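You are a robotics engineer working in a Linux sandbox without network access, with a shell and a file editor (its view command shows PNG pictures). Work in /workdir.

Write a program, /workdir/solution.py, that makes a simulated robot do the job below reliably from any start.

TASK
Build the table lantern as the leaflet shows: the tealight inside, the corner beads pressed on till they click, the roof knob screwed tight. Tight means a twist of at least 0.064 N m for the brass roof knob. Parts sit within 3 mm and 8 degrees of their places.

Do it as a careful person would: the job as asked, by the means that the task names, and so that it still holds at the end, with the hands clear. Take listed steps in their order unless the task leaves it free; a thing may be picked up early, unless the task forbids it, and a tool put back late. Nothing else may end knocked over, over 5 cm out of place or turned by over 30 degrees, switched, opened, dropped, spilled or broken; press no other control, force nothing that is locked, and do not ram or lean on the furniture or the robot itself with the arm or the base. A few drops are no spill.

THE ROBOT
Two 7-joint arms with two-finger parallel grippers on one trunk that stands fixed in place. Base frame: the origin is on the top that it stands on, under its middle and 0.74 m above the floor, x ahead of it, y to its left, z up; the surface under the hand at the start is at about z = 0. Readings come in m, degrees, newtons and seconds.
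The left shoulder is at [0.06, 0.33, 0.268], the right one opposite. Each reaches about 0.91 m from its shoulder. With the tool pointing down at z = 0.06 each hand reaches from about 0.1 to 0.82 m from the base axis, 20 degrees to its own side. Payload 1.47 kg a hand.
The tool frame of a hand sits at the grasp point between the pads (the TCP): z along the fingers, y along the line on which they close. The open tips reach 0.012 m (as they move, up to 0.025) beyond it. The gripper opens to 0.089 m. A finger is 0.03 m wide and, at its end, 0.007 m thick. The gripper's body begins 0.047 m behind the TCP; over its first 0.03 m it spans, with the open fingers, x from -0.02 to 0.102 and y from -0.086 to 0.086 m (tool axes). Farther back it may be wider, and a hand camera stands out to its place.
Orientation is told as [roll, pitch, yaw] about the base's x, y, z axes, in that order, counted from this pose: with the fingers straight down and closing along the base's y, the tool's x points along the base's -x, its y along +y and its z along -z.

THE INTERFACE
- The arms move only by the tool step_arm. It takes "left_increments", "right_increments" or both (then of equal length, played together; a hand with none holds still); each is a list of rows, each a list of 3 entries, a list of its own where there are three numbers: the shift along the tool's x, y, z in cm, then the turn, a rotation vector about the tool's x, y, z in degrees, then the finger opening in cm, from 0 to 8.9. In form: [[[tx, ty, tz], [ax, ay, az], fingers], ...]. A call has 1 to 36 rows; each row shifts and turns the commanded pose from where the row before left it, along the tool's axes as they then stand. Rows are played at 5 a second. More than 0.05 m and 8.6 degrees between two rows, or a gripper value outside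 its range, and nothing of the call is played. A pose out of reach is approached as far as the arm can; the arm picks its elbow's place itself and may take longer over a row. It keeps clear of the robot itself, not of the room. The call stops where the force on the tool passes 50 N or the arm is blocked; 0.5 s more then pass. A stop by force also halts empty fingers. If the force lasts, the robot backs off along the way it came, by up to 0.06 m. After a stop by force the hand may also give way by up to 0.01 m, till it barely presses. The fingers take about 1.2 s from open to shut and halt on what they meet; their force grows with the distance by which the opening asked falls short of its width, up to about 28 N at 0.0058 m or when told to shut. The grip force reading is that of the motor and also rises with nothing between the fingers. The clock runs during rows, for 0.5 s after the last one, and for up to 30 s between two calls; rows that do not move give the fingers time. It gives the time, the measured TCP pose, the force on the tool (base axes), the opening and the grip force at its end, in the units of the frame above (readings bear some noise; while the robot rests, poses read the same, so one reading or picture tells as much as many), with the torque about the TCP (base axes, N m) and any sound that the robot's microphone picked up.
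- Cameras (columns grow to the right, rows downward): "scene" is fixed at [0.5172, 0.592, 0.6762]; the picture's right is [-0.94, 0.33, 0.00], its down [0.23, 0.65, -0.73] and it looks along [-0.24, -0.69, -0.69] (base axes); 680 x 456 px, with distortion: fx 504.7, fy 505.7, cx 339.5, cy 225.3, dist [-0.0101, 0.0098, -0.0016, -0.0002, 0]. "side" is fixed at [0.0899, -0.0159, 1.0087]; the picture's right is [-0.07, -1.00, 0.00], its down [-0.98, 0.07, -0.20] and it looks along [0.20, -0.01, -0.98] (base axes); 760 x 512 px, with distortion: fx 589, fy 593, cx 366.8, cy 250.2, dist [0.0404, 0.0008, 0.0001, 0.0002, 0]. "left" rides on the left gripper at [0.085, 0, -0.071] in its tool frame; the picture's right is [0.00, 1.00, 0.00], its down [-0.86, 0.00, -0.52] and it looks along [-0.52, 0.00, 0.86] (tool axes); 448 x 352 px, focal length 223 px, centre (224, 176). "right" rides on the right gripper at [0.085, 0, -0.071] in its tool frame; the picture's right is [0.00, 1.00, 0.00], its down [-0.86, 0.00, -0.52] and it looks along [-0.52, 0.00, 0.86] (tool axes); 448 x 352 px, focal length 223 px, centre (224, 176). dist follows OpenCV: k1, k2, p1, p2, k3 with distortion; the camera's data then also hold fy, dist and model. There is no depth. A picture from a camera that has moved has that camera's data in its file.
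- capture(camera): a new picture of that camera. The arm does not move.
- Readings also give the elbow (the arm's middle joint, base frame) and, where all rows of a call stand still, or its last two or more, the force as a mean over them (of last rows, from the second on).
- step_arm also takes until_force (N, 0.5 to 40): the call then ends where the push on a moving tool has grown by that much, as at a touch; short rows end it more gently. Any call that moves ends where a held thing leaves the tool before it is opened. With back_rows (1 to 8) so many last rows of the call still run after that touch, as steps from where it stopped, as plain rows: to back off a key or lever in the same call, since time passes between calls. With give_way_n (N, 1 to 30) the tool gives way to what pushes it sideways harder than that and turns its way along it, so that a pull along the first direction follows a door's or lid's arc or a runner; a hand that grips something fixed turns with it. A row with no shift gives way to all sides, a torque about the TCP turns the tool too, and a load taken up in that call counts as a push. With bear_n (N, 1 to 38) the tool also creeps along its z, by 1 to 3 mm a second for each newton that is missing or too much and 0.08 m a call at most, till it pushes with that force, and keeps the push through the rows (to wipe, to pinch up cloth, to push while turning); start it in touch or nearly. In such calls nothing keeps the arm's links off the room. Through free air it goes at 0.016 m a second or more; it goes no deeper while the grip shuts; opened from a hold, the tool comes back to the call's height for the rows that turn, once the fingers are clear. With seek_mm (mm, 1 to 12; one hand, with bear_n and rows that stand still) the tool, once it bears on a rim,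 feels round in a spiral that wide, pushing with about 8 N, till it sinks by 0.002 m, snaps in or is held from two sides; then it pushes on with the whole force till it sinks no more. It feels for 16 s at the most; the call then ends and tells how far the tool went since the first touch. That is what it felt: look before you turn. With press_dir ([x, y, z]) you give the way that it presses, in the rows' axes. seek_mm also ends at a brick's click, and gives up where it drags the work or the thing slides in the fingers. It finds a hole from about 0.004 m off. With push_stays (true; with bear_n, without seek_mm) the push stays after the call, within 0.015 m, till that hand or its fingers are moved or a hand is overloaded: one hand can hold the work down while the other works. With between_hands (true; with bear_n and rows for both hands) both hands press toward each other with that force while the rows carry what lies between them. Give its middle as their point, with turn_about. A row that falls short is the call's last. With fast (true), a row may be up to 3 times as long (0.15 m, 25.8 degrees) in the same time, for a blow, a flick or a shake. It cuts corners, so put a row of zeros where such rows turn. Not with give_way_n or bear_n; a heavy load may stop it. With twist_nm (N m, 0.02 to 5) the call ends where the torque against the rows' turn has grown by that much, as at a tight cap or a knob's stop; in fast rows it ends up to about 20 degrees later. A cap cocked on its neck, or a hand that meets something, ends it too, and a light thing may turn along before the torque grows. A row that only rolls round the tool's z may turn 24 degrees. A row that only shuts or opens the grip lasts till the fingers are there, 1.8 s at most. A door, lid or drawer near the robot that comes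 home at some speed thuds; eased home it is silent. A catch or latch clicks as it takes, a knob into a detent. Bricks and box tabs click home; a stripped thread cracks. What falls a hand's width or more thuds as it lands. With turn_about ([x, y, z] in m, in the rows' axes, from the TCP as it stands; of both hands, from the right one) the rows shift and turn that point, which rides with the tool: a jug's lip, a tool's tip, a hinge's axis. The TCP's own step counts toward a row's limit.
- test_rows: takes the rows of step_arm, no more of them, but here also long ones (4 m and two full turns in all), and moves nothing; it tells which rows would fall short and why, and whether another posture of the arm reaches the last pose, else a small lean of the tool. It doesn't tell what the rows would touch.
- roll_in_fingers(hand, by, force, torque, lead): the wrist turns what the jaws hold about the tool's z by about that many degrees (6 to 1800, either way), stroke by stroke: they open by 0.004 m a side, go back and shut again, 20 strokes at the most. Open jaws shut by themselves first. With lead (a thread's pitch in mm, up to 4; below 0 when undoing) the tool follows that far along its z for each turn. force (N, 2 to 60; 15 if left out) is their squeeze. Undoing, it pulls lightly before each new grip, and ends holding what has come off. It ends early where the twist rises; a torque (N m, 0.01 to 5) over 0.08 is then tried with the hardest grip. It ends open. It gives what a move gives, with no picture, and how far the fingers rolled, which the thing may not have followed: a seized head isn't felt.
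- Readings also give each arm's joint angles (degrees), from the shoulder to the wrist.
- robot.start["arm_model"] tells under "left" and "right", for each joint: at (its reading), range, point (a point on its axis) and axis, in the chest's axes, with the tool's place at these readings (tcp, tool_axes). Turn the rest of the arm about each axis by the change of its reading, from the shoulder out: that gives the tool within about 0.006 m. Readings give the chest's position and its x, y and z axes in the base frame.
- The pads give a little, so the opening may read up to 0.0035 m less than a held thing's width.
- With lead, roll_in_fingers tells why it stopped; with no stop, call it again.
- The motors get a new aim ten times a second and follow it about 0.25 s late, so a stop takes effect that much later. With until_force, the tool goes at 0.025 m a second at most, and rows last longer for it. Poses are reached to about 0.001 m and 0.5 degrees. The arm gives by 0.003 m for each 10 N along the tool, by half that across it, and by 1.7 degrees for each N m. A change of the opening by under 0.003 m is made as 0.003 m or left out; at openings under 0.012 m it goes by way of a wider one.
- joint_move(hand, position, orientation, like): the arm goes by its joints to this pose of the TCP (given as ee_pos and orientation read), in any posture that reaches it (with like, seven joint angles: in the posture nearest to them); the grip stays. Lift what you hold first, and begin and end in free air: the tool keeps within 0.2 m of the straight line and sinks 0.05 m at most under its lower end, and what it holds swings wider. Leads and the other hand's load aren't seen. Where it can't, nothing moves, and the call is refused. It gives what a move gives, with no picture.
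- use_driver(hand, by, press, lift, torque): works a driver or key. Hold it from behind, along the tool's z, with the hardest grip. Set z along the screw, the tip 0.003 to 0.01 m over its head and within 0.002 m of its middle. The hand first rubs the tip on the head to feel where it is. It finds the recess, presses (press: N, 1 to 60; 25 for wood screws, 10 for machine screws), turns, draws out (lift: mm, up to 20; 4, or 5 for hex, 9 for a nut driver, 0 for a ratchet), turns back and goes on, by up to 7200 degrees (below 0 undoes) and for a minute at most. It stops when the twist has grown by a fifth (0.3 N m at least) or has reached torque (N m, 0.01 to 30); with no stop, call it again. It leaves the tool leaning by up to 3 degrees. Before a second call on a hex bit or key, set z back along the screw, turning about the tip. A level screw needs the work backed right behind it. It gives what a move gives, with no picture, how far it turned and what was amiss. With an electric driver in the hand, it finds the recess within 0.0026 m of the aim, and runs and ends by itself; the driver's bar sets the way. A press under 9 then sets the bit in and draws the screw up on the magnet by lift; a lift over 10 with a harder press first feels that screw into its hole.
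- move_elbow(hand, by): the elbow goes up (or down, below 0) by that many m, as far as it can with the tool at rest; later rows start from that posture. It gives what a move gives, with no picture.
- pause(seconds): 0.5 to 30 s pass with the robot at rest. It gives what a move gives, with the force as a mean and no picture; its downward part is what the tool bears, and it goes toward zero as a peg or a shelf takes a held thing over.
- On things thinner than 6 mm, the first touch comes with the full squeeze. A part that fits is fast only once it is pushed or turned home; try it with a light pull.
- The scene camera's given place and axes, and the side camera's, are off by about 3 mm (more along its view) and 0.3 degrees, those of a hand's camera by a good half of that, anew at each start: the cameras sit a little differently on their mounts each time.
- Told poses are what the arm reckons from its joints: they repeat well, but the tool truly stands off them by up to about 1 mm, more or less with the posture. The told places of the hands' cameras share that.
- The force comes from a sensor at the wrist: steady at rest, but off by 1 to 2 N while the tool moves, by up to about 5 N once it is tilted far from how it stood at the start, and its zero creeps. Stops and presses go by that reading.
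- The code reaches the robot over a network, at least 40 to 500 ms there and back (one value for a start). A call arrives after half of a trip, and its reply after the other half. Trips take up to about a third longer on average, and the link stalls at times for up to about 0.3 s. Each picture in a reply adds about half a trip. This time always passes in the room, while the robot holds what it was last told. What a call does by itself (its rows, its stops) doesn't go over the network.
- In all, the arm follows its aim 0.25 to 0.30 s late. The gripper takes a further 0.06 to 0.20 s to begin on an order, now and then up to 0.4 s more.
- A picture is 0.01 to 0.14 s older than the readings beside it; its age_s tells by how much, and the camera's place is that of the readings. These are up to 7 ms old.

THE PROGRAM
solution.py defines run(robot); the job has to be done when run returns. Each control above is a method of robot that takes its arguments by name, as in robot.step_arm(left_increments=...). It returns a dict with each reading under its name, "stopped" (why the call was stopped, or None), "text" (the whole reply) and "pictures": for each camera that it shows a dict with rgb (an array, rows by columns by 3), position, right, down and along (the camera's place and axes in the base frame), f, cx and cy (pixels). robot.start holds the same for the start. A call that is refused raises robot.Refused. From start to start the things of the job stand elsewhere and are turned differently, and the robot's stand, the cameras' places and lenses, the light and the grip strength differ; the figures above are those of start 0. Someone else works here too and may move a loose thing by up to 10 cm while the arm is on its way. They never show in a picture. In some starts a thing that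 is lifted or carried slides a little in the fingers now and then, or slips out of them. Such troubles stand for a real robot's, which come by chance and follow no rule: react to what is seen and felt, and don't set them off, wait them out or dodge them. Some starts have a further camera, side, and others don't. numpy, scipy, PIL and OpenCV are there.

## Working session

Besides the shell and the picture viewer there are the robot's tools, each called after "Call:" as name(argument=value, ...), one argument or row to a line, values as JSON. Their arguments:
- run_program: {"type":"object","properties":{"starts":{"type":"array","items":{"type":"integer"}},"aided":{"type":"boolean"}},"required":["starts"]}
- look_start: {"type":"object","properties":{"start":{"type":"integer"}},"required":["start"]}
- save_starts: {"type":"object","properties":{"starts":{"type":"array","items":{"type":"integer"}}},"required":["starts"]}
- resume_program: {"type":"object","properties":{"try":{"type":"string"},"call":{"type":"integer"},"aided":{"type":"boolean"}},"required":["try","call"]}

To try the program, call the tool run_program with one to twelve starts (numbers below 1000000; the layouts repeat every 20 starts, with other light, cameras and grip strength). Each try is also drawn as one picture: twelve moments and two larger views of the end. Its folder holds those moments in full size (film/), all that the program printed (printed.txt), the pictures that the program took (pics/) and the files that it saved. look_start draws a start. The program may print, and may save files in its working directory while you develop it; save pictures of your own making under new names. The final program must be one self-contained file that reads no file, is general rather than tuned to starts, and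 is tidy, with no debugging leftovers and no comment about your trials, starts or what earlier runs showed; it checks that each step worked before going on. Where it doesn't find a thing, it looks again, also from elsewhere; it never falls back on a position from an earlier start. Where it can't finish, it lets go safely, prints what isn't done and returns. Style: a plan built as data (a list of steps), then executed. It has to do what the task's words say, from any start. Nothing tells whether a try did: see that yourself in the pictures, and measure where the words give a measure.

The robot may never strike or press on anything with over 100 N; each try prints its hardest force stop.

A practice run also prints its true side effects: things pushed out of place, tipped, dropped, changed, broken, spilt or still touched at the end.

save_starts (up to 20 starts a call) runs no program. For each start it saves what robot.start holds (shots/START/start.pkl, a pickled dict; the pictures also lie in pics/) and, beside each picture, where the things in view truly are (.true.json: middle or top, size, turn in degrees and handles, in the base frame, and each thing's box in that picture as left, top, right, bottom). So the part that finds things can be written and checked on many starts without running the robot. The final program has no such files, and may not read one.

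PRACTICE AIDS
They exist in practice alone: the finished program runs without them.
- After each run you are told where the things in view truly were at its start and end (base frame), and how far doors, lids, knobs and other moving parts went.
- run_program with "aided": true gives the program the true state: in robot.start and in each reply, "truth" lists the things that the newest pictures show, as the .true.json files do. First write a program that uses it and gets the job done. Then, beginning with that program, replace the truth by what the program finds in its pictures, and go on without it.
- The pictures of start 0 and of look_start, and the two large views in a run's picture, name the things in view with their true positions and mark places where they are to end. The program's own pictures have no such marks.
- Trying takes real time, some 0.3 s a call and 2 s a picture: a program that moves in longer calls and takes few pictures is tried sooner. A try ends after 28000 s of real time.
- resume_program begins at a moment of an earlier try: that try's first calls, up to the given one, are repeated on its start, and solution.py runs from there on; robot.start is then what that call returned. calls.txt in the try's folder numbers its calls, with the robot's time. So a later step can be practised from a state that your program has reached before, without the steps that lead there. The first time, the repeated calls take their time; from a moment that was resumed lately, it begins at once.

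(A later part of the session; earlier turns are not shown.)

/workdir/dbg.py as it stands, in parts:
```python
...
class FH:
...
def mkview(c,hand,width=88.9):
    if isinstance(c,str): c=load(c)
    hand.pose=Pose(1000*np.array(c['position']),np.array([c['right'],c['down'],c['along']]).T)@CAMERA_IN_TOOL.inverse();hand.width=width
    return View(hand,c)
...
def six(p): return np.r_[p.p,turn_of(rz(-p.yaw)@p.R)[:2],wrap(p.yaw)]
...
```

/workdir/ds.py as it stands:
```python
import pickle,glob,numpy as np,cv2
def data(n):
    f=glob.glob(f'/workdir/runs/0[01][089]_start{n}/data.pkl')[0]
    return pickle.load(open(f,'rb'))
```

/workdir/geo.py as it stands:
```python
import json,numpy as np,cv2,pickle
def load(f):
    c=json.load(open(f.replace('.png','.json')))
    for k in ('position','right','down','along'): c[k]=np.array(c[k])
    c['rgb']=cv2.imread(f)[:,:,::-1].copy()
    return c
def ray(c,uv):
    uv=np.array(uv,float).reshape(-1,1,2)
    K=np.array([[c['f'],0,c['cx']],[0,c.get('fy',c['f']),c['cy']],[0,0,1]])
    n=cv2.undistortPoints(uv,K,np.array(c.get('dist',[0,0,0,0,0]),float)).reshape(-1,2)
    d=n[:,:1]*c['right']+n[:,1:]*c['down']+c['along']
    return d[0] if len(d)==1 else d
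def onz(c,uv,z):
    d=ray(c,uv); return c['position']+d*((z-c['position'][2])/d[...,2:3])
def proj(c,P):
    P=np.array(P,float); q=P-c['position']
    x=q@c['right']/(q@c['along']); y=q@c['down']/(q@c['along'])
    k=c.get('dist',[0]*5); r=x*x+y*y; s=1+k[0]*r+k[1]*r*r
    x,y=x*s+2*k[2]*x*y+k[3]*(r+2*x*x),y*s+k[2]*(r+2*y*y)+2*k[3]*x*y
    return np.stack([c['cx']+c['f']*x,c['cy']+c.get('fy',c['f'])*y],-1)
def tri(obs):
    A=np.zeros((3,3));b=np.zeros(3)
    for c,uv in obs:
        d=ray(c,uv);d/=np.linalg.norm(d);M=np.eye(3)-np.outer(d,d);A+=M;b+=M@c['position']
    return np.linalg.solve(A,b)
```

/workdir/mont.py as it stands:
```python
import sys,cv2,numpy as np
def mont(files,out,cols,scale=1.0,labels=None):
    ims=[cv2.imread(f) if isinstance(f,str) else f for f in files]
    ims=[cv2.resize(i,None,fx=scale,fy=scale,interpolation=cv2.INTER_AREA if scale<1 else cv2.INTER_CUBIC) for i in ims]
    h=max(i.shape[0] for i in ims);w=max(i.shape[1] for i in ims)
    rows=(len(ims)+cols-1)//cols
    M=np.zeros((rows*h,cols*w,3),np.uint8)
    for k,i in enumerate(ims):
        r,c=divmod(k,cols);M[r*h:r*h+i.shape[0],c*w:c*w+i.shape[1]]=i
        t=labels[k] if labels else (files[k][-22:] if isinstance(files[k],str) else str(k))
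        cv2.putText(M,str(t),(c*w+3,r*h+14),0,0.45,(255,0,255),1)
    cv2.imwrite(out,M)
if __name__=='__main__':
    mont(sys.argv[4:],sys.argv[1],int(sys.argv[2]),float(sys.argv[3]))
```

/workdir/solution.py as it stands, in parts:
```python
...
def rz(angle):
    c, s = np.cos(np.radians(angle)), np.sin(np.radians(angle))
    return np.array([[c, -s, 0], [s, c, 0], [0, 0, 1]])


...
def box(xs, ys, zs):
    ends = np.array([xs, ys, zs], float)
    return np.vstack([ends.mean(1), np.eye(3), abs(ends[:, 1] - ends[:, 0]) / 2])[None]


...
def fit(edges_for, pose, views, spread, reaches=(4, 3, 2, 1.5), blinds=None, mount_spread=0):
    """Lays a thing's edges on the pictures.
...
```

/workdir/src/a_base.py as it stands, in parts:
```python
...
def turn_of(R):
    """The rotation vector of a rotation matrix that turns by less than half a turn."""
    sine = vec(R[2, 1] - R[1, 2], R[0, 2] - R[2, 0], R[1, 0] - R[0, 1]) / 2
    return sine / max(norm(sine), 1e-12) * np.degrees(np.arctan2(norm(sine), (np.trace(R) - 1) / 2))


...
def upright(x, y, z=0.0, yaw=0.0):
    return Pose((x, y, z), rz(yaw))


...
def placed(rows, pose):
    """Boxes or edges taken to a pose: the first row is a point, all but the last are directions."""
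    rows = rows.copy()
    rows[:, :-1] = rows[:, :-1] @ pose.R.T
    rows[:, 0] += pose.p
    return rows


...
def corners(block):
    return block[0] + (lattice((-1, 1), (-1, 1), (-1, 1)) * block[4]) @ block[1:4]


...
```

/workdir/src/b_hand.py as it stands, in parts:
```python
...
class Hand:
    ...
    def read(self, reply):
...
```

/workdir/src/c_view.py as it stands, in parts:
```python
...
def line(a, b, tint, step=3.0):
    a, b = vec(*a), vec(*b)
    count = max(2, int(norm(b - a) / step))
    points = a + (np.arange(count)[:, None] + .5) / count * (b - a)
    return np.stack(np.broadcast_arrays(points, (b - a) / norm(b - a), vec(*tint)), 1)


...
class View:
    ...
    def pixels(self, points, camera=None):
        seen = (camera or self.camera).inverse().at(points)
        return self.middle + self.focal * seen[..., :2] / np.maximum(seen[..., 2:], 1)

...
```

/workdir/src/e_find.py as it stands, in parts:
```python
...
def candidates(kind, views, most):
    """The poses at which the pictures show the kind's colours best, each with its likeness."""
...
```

View /workdir/v/a.png

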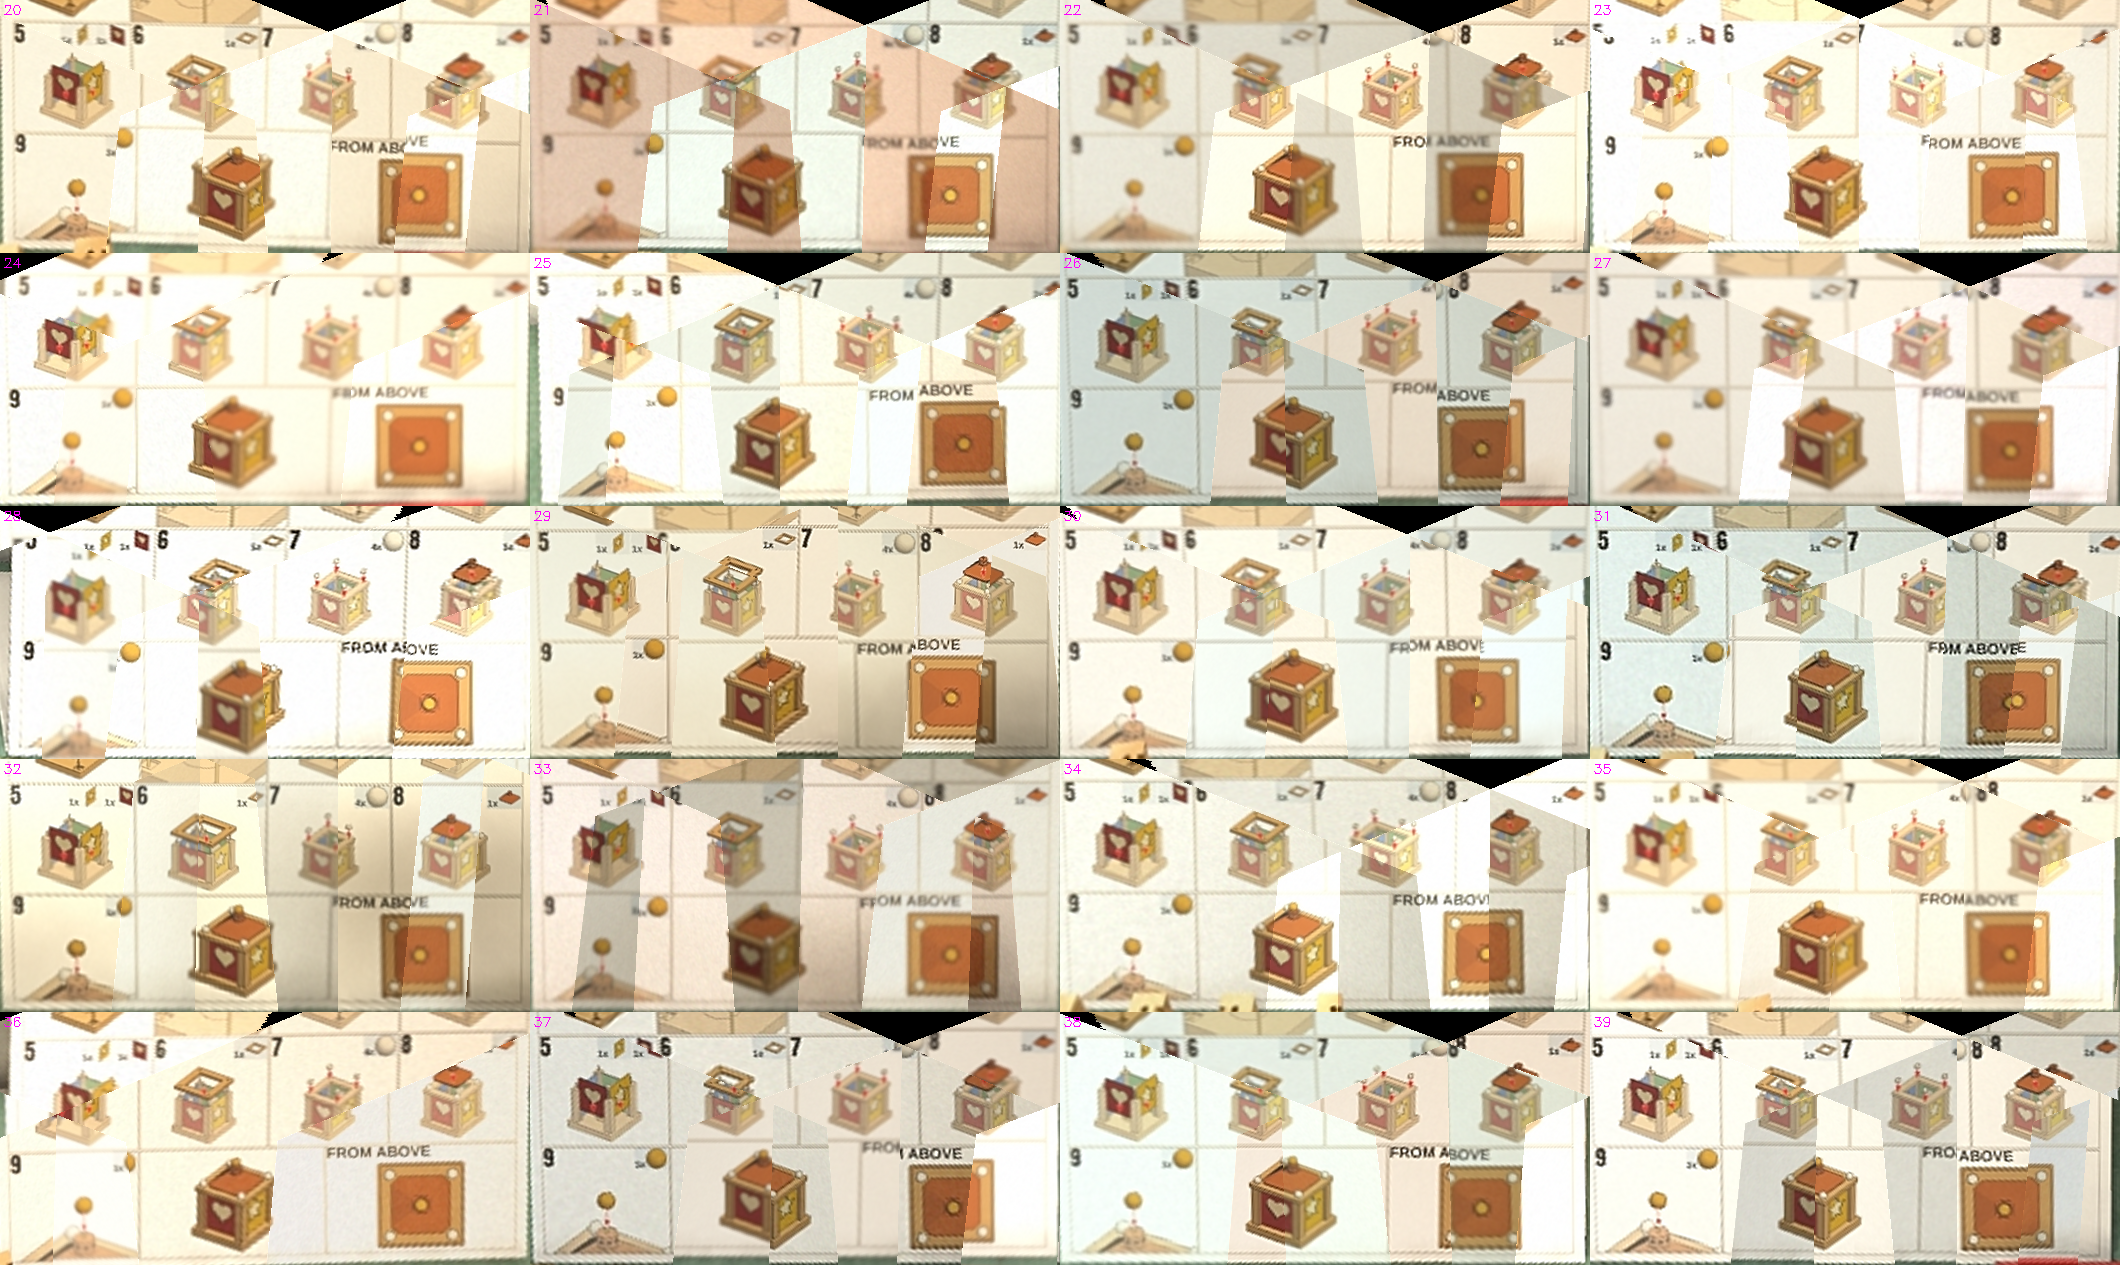

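```bash
cd /workdir; cat > t16.py <<'E'
exec(open('dbg.py').read())
from ds import data
for n in (20,22,29,32,35):
    o,t=data(n);H={'left':FH(),'right':FH()};V=[mkview(c,H[s]) for tag,s,c in o];S=[v for v,x in zip(V,o) if x[0]=='survey']
    p,sc=next(candidates(LEAFLET,S,1));p,sh=fit(LEAFLET.edges,p,V,(4,4,3,0,6,3),(8,6,4,3,2,1.5));print(n,six(p),turn_of(rz(-p.yaw)@p.R),sh)
def wire(im,v,solid,k,col=(255,0,255)):
    for b in solid:
        C=corners(b);U=(v.pixels(C)+.5)*k
        for i in range(8):
            for j in (1,2,4):
                if i^j>i: cv2.line(im,tuple(U[i].astype(int).tolist()),tuple(U[i^j].astype(int).tolist()),col,1)
POLE=np.concatenate([box((-45,45),(-45,45),(0,60)),box((-100,70),(-25,25),(60,100)),box((-20,20),(-20,20),(100,330))])
ims=[]
o,t=data(32)
for i in (0,1,-2,-3):
    tag,s,c=[x for x in o if x[0]=='survey'][i] if i>=0 else [x for x in o if x[0]=='survey'][i+1]
    v=mkview(c,FH());im=cv2.resize(c['rgb'][:,:,::-1],None,fx=2,fy=2);wire(im,v,POLE,2);wire(im,v,placed(box((-63,63),(-63,63),(0,10)),upright(60,330)),2);ims.append(im)
for n in (10,13):
    s=pickle.load(open(f'shots/{n}/start.pkl','rb'));c=s['pictures']['scene'];v=mkview(c,FH());im=c['rgb'][:,:,::-1].copy();im=cv2.resize(im,None,fx=1.3,fy=1.3);wire(im,v,POLE,1.3);ims.append(im)
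mont(ims,'v/a.png',2)
E
python t16.py
```

```text
20 [548.43  -9.22   1.86   0.01  -4.2   -0.36] [ 0.01 -4.2  -0.  ] 0.5150501672240803
22 [544.01  18.13   3.97   0.05  -3.72   2.38] [ 0.05 -3.72 -0.  ] 0.8409090909090909
29 [504.36 -25.83   2.21  -0.09  -5.31  -0.09] [-0.09 -5.31  0.  ] 0.6952054794520548
32 [451.81  -3.09   4.54   0.    -3.35  -0.16] [ 0.   -3.35 -0.  ] 0.7056962025316456
35 [535.41  25.42   4.92   0.04  -3.93   0.92] [ 0.04 -3.93 -0.  ] 0.804635761589404
```

View /workdir/v/a.png

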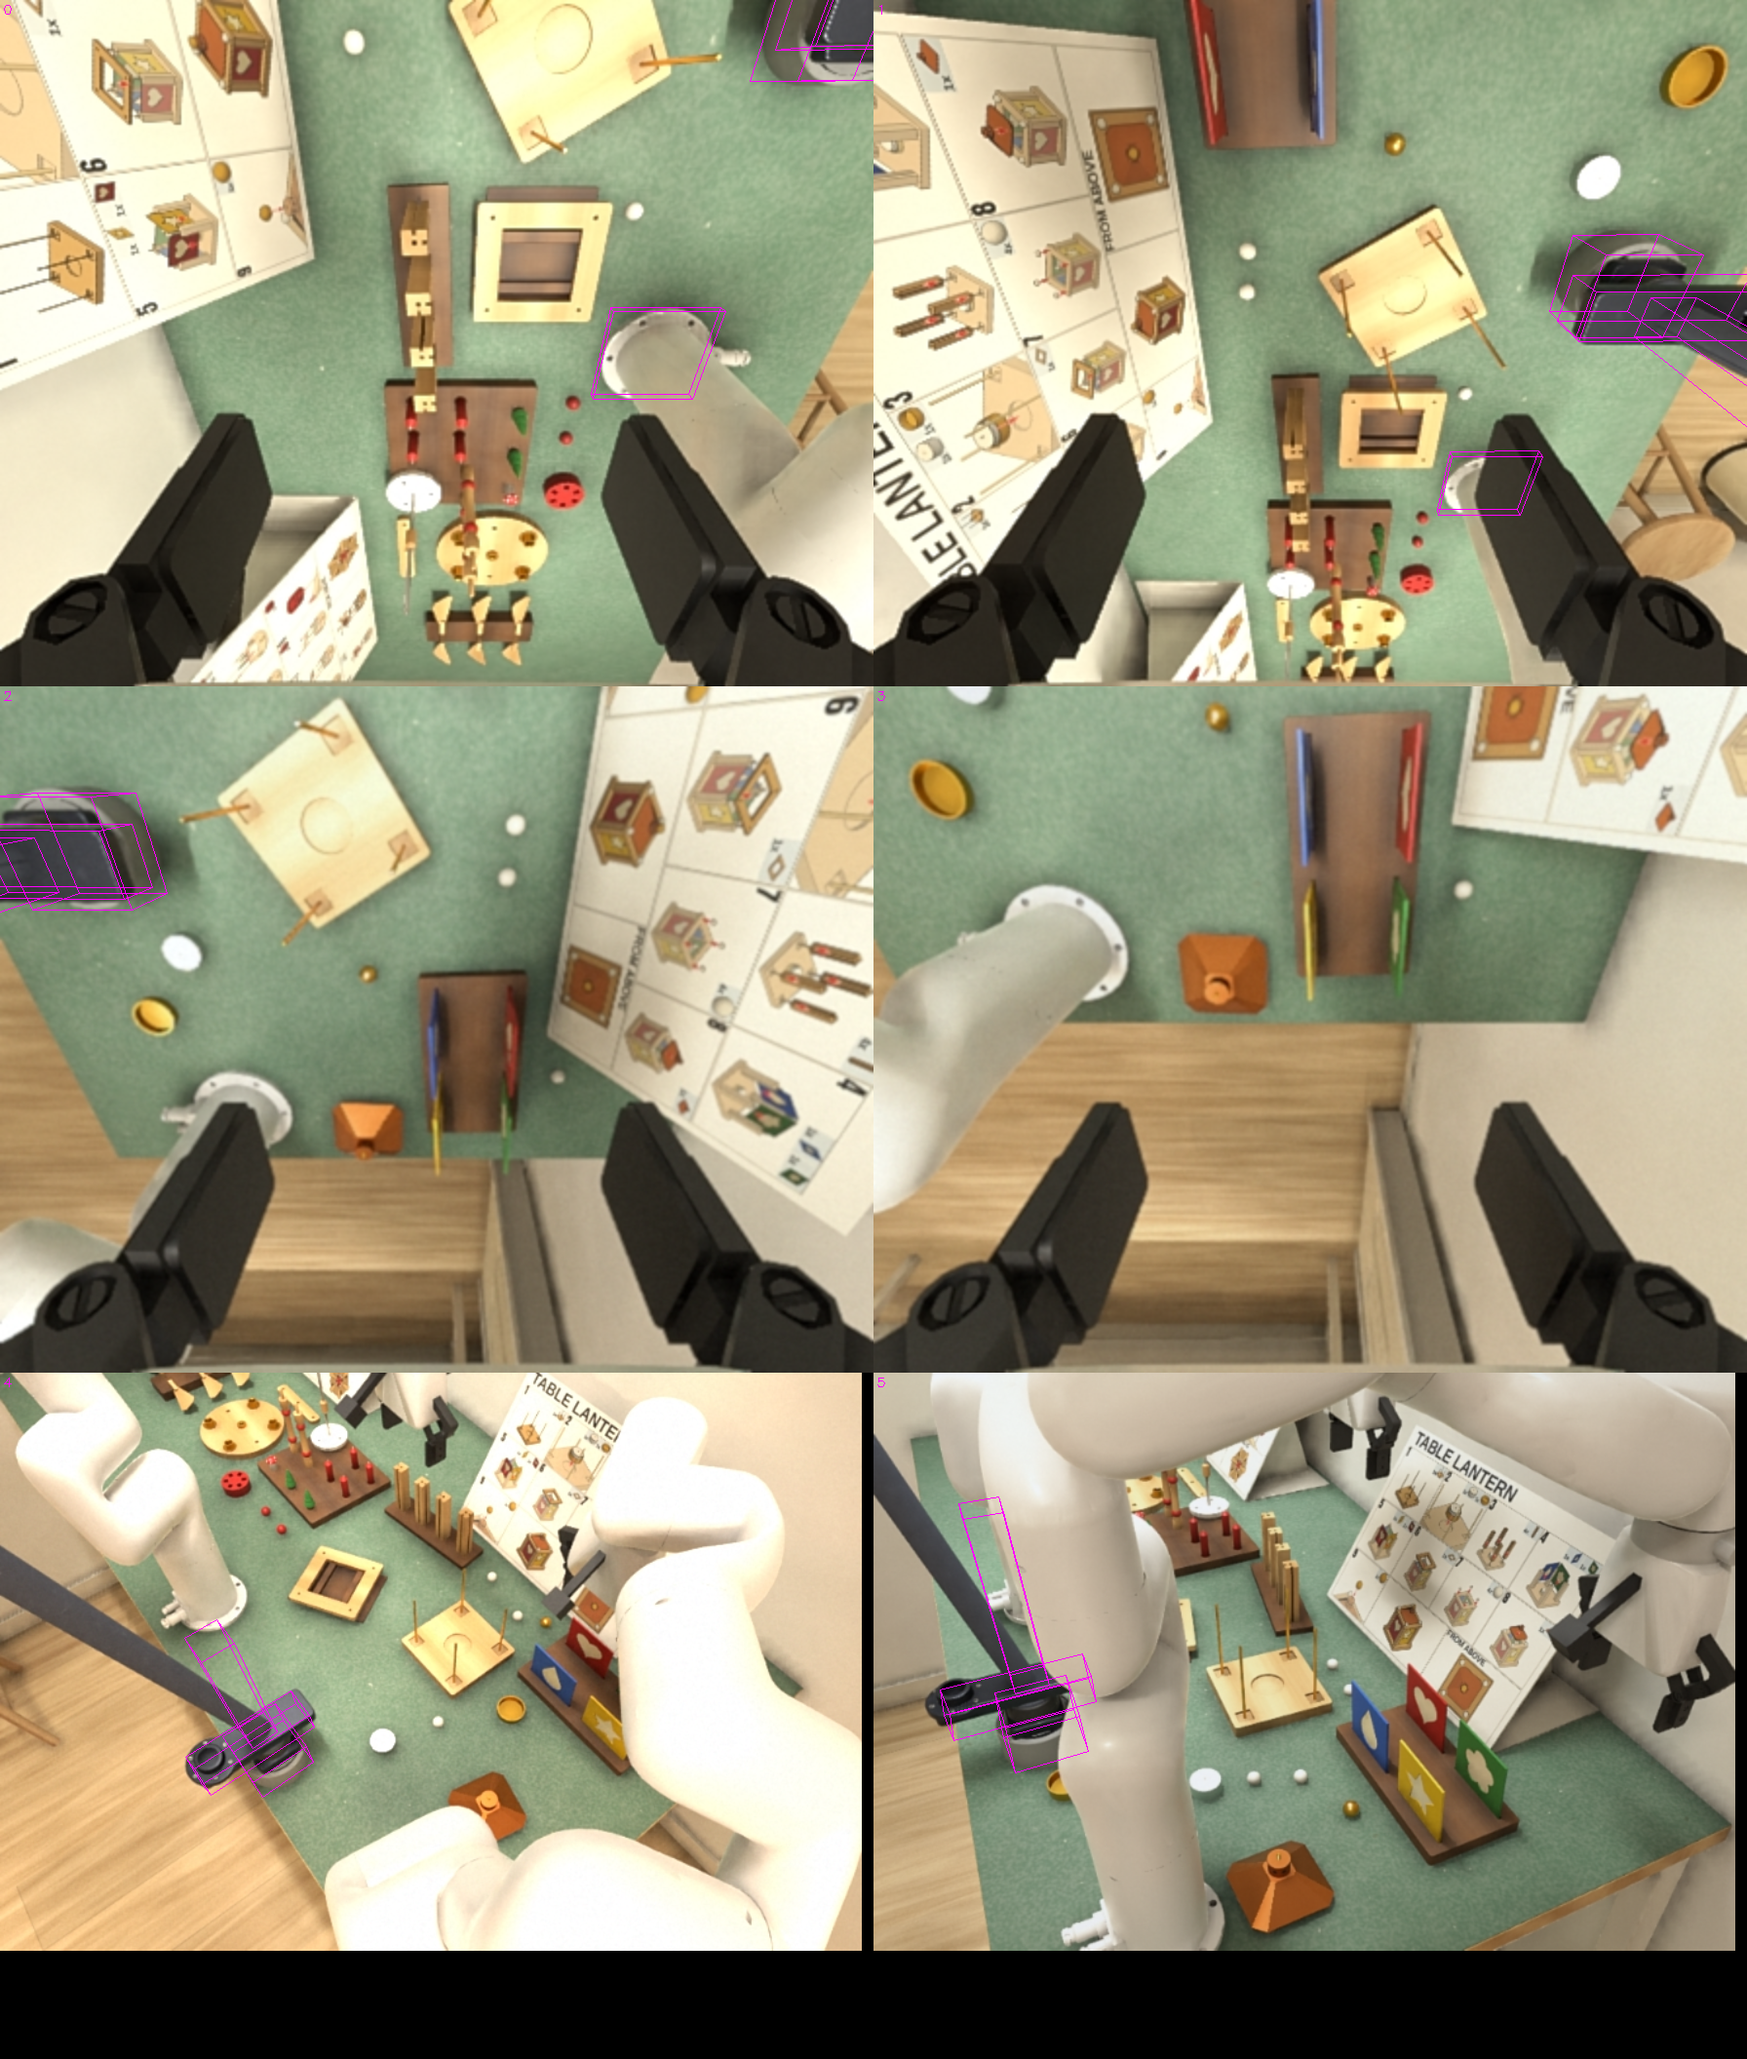

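```bash
cd /workdir; grep -h "until_force\|bear_n" e[6-9].py e1[0-4].py | cut -c1-230 | head -24; echo; grep -h -E "TOUCH|force on the tool" runs/01[2468]*/printed.txt | cut -c1-170 | head -14; cat e14.py | cut -c1-220 | tail -22
```

```text
    s=L.move(L.aim.at_height(150),until_force=15);log(L,'up',s)
        s=L.move(at(dx,dy,120),until_force=3,shift=4);print(e,(BASE.inverse()@L.pose@off).p-[50,-50,0]);log(L,'try',s)
    s=L.move(at(0,0,10),until_force=6);print((BASE.inverse()@L.pose@off).p-[50,-50,0]);log(L,'down',s);L.look()
        s=L.move(at(120),until_force=3,shift=4);s=s or L.move(at(10),until_force=5);log(L,'down',s)
    s=R.move(R.aim.at_height(120),until_force=10);log(R,'up',s)
        s=R.move(at(dx,dy,108),until_force=2.5,shift=5);print(e[[0,1,5]],six(seat.inverse()@R.pose@off),R.force,R.torque,bool(s))
    s=R.move(R.aim.at_height(108),until_force=6);log(R,'down',s)
    L.move(g.at_height(150),g.at_height(70));s=L.move(g,until_force=4);log(L,'at',s);L.move(grip=0);log(L,'shut');off=L.pose.inverse()@f
        s=L.move(at(dx,dy,124,a),until_force=3,shift=5);print(e[[0,1,5]],six(base.inverse()@L.pose@off),L.force,L.torque,bool(s),L.width)
    s=L.move(at(0,0,110),until_force=5,shift=5);print(six(base.inverse()@L.pose@off),s and 1)
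            L.move(L.aim.at_height(180),tool_down(*xy,180,yaw));s=L.move(tool_down(*xy,50,yaw),until_force=4);v=L.look('bead')
        g=tool_down(b.p[0],b.p[1],26.5,yaw);s=L.move(g,until_force=4);log(L,'at',s)
        s=L.move(at(120,d),until_force=3,shift=4);print('touch',rel(),L.force,brief(L))
            L.move(L.aim.shifted((0,0,5)),at(136));s=L.move(at(120),until_force=3,shift=4);print('touch',rel(),L.force,brief(L))
            s=L.move(rest=10,bear_n=F);print(F,'t',L.reply['t'],rel(),L.force,round(L.width,1),brief(L))
        s=L.move(L.aim.shifted((0,0,4)),until_force=2,shift=2);print('pull',rel(),L.force,brief(L))
        L.move(at(170),at(145));s=L.move(at(130),until_force=3,shift=4);print('touch',rel(),L.force,brief(L))
            s=L.move(rest=8,bear_n=F,give_way_n=2);print(F,'t',L.reply['t'],rel(),six(L.pose)[3:],L.force,brief(L))
        L.move(at(145));s=L.move(at(130),until_force=3,shift=4);print('touch',rel(),L.force,brief(L));L.move(at(170))
        R.move(G(200),G(90));s=R.move(G(35),until_force=4);v=R.look('roof');log(R,'hover',s);print(R.joints,R.elbow)
    s=R.move(G(),until_force=4);log(R,'at',s)
        R.move(at(dx,dy,127,a));s=R.move(at(dx,dy,112,a),until_force=3,shift=5);print(rel(),R.force,bool(s))
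        R.move(R.aim.at_height(230),tool_down(*xy,230,yaw),tool_down(*xy,100,yaw),grip=34);s=R.move(tool_down(*xy,50,yaw),until_force=4);v=R.look('knob');log(R,'hover',s)
    s=R.move(tool_down(b.p[0],b.p[1],27,yaw),until_force=4);log(R,'at',s);print(R.joints,R.elbow,six(R.pose))

down t35 [364.7  85.3 110.2] yaw-176.3 F [-0.2 -0.2  1.1] T [ 0.03 -0.07 -0.01] w19.9 g28 stopped in row 3 (left hand): the force on the tool changed  
down t53 [265.4  76.9 111. ] yaw-86.0 F [-0.1 -0.4  1. ] T [-0.01 -0.06  0.01] w19.9 g28 stopped in row 3 (left hand): the force on the tool changed  
down t73 [371.9 -13.3 110.6] yaw-266.0 F [-0.7 -0.1  0.9] T [-0.02 -0.08  0.  ] w19.9 g28 stopped in row 3 (left hand): the force on the tool changed  
down t95 [272.8 -22.7 111.1] yaw3.9 F [-0.7  0.3  1. ] T [-0.06 -0.1   0.  ] w19.9 g28 stopped in row 3 (left hand): the force on the tool changed  
down t184 [315.   81.6 113.4] yaw4.8 F [ 0.3 -0.1  0.5] T [-0.01 -0.03  0.  ] w2.9 g25 stopped in row 2 (right hand): the force on the tool changed 
touch [  0.91  -0.73 129.88] [-0.2  0.3  0.3] stopped in row 4 (left hand): TOUCH
pull [  3.31  -2.76 121.48] [-0.5  0.4  1.8] stopped in row 2 (left hand): TOUCH
touch [  2.14  -0.66 124.11] [0.7 0.3 2.1] stopped in row 4 (left hand): TOUCH
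pull [  3.08  -2.27 120.81] [-0.7  1.1  2.2] stopped in row 2 (left hand): TOUCH
touch [  3.69   0.46 173.5 ] [ 0.2 -0.2  0.6] stopped in row 3 (right hand): TOUCH
touch [  1.59  -0.54 173.2 ] [ 0.3 -0.4  0.2] stopped in row 3 (right hand): TOUCH
touch [  0.49  -0.24 170.6 ] [0.5 0.4 0.3] stopped in row 4 (right hand): TOUCH
def run(robot):
    R=Hand(robot,'right');R.mount=vec(0.45,0.15,0.08,-0.04,0.04,0.02);R.grip=0
    log(R,'start');print(R.joints,R.elbow)
    R.read(robot.move_elbow(hand='right',by=0.3));log(R,'elbow');print(R.joints,R.elbow,brief(R))
    for k in range(6):
        R.read(robot.roll_in_fingers(hand='right',by=720,force=20,torque=0.08,lead=0.7));log(R,'roll');print(R.joints[6],brief(R));R.look('roll')
        if k==0:print(list(R.reply.keys())[-8:])
        if 'twist' in brief(R) or 'torque' in brief(R): break
```

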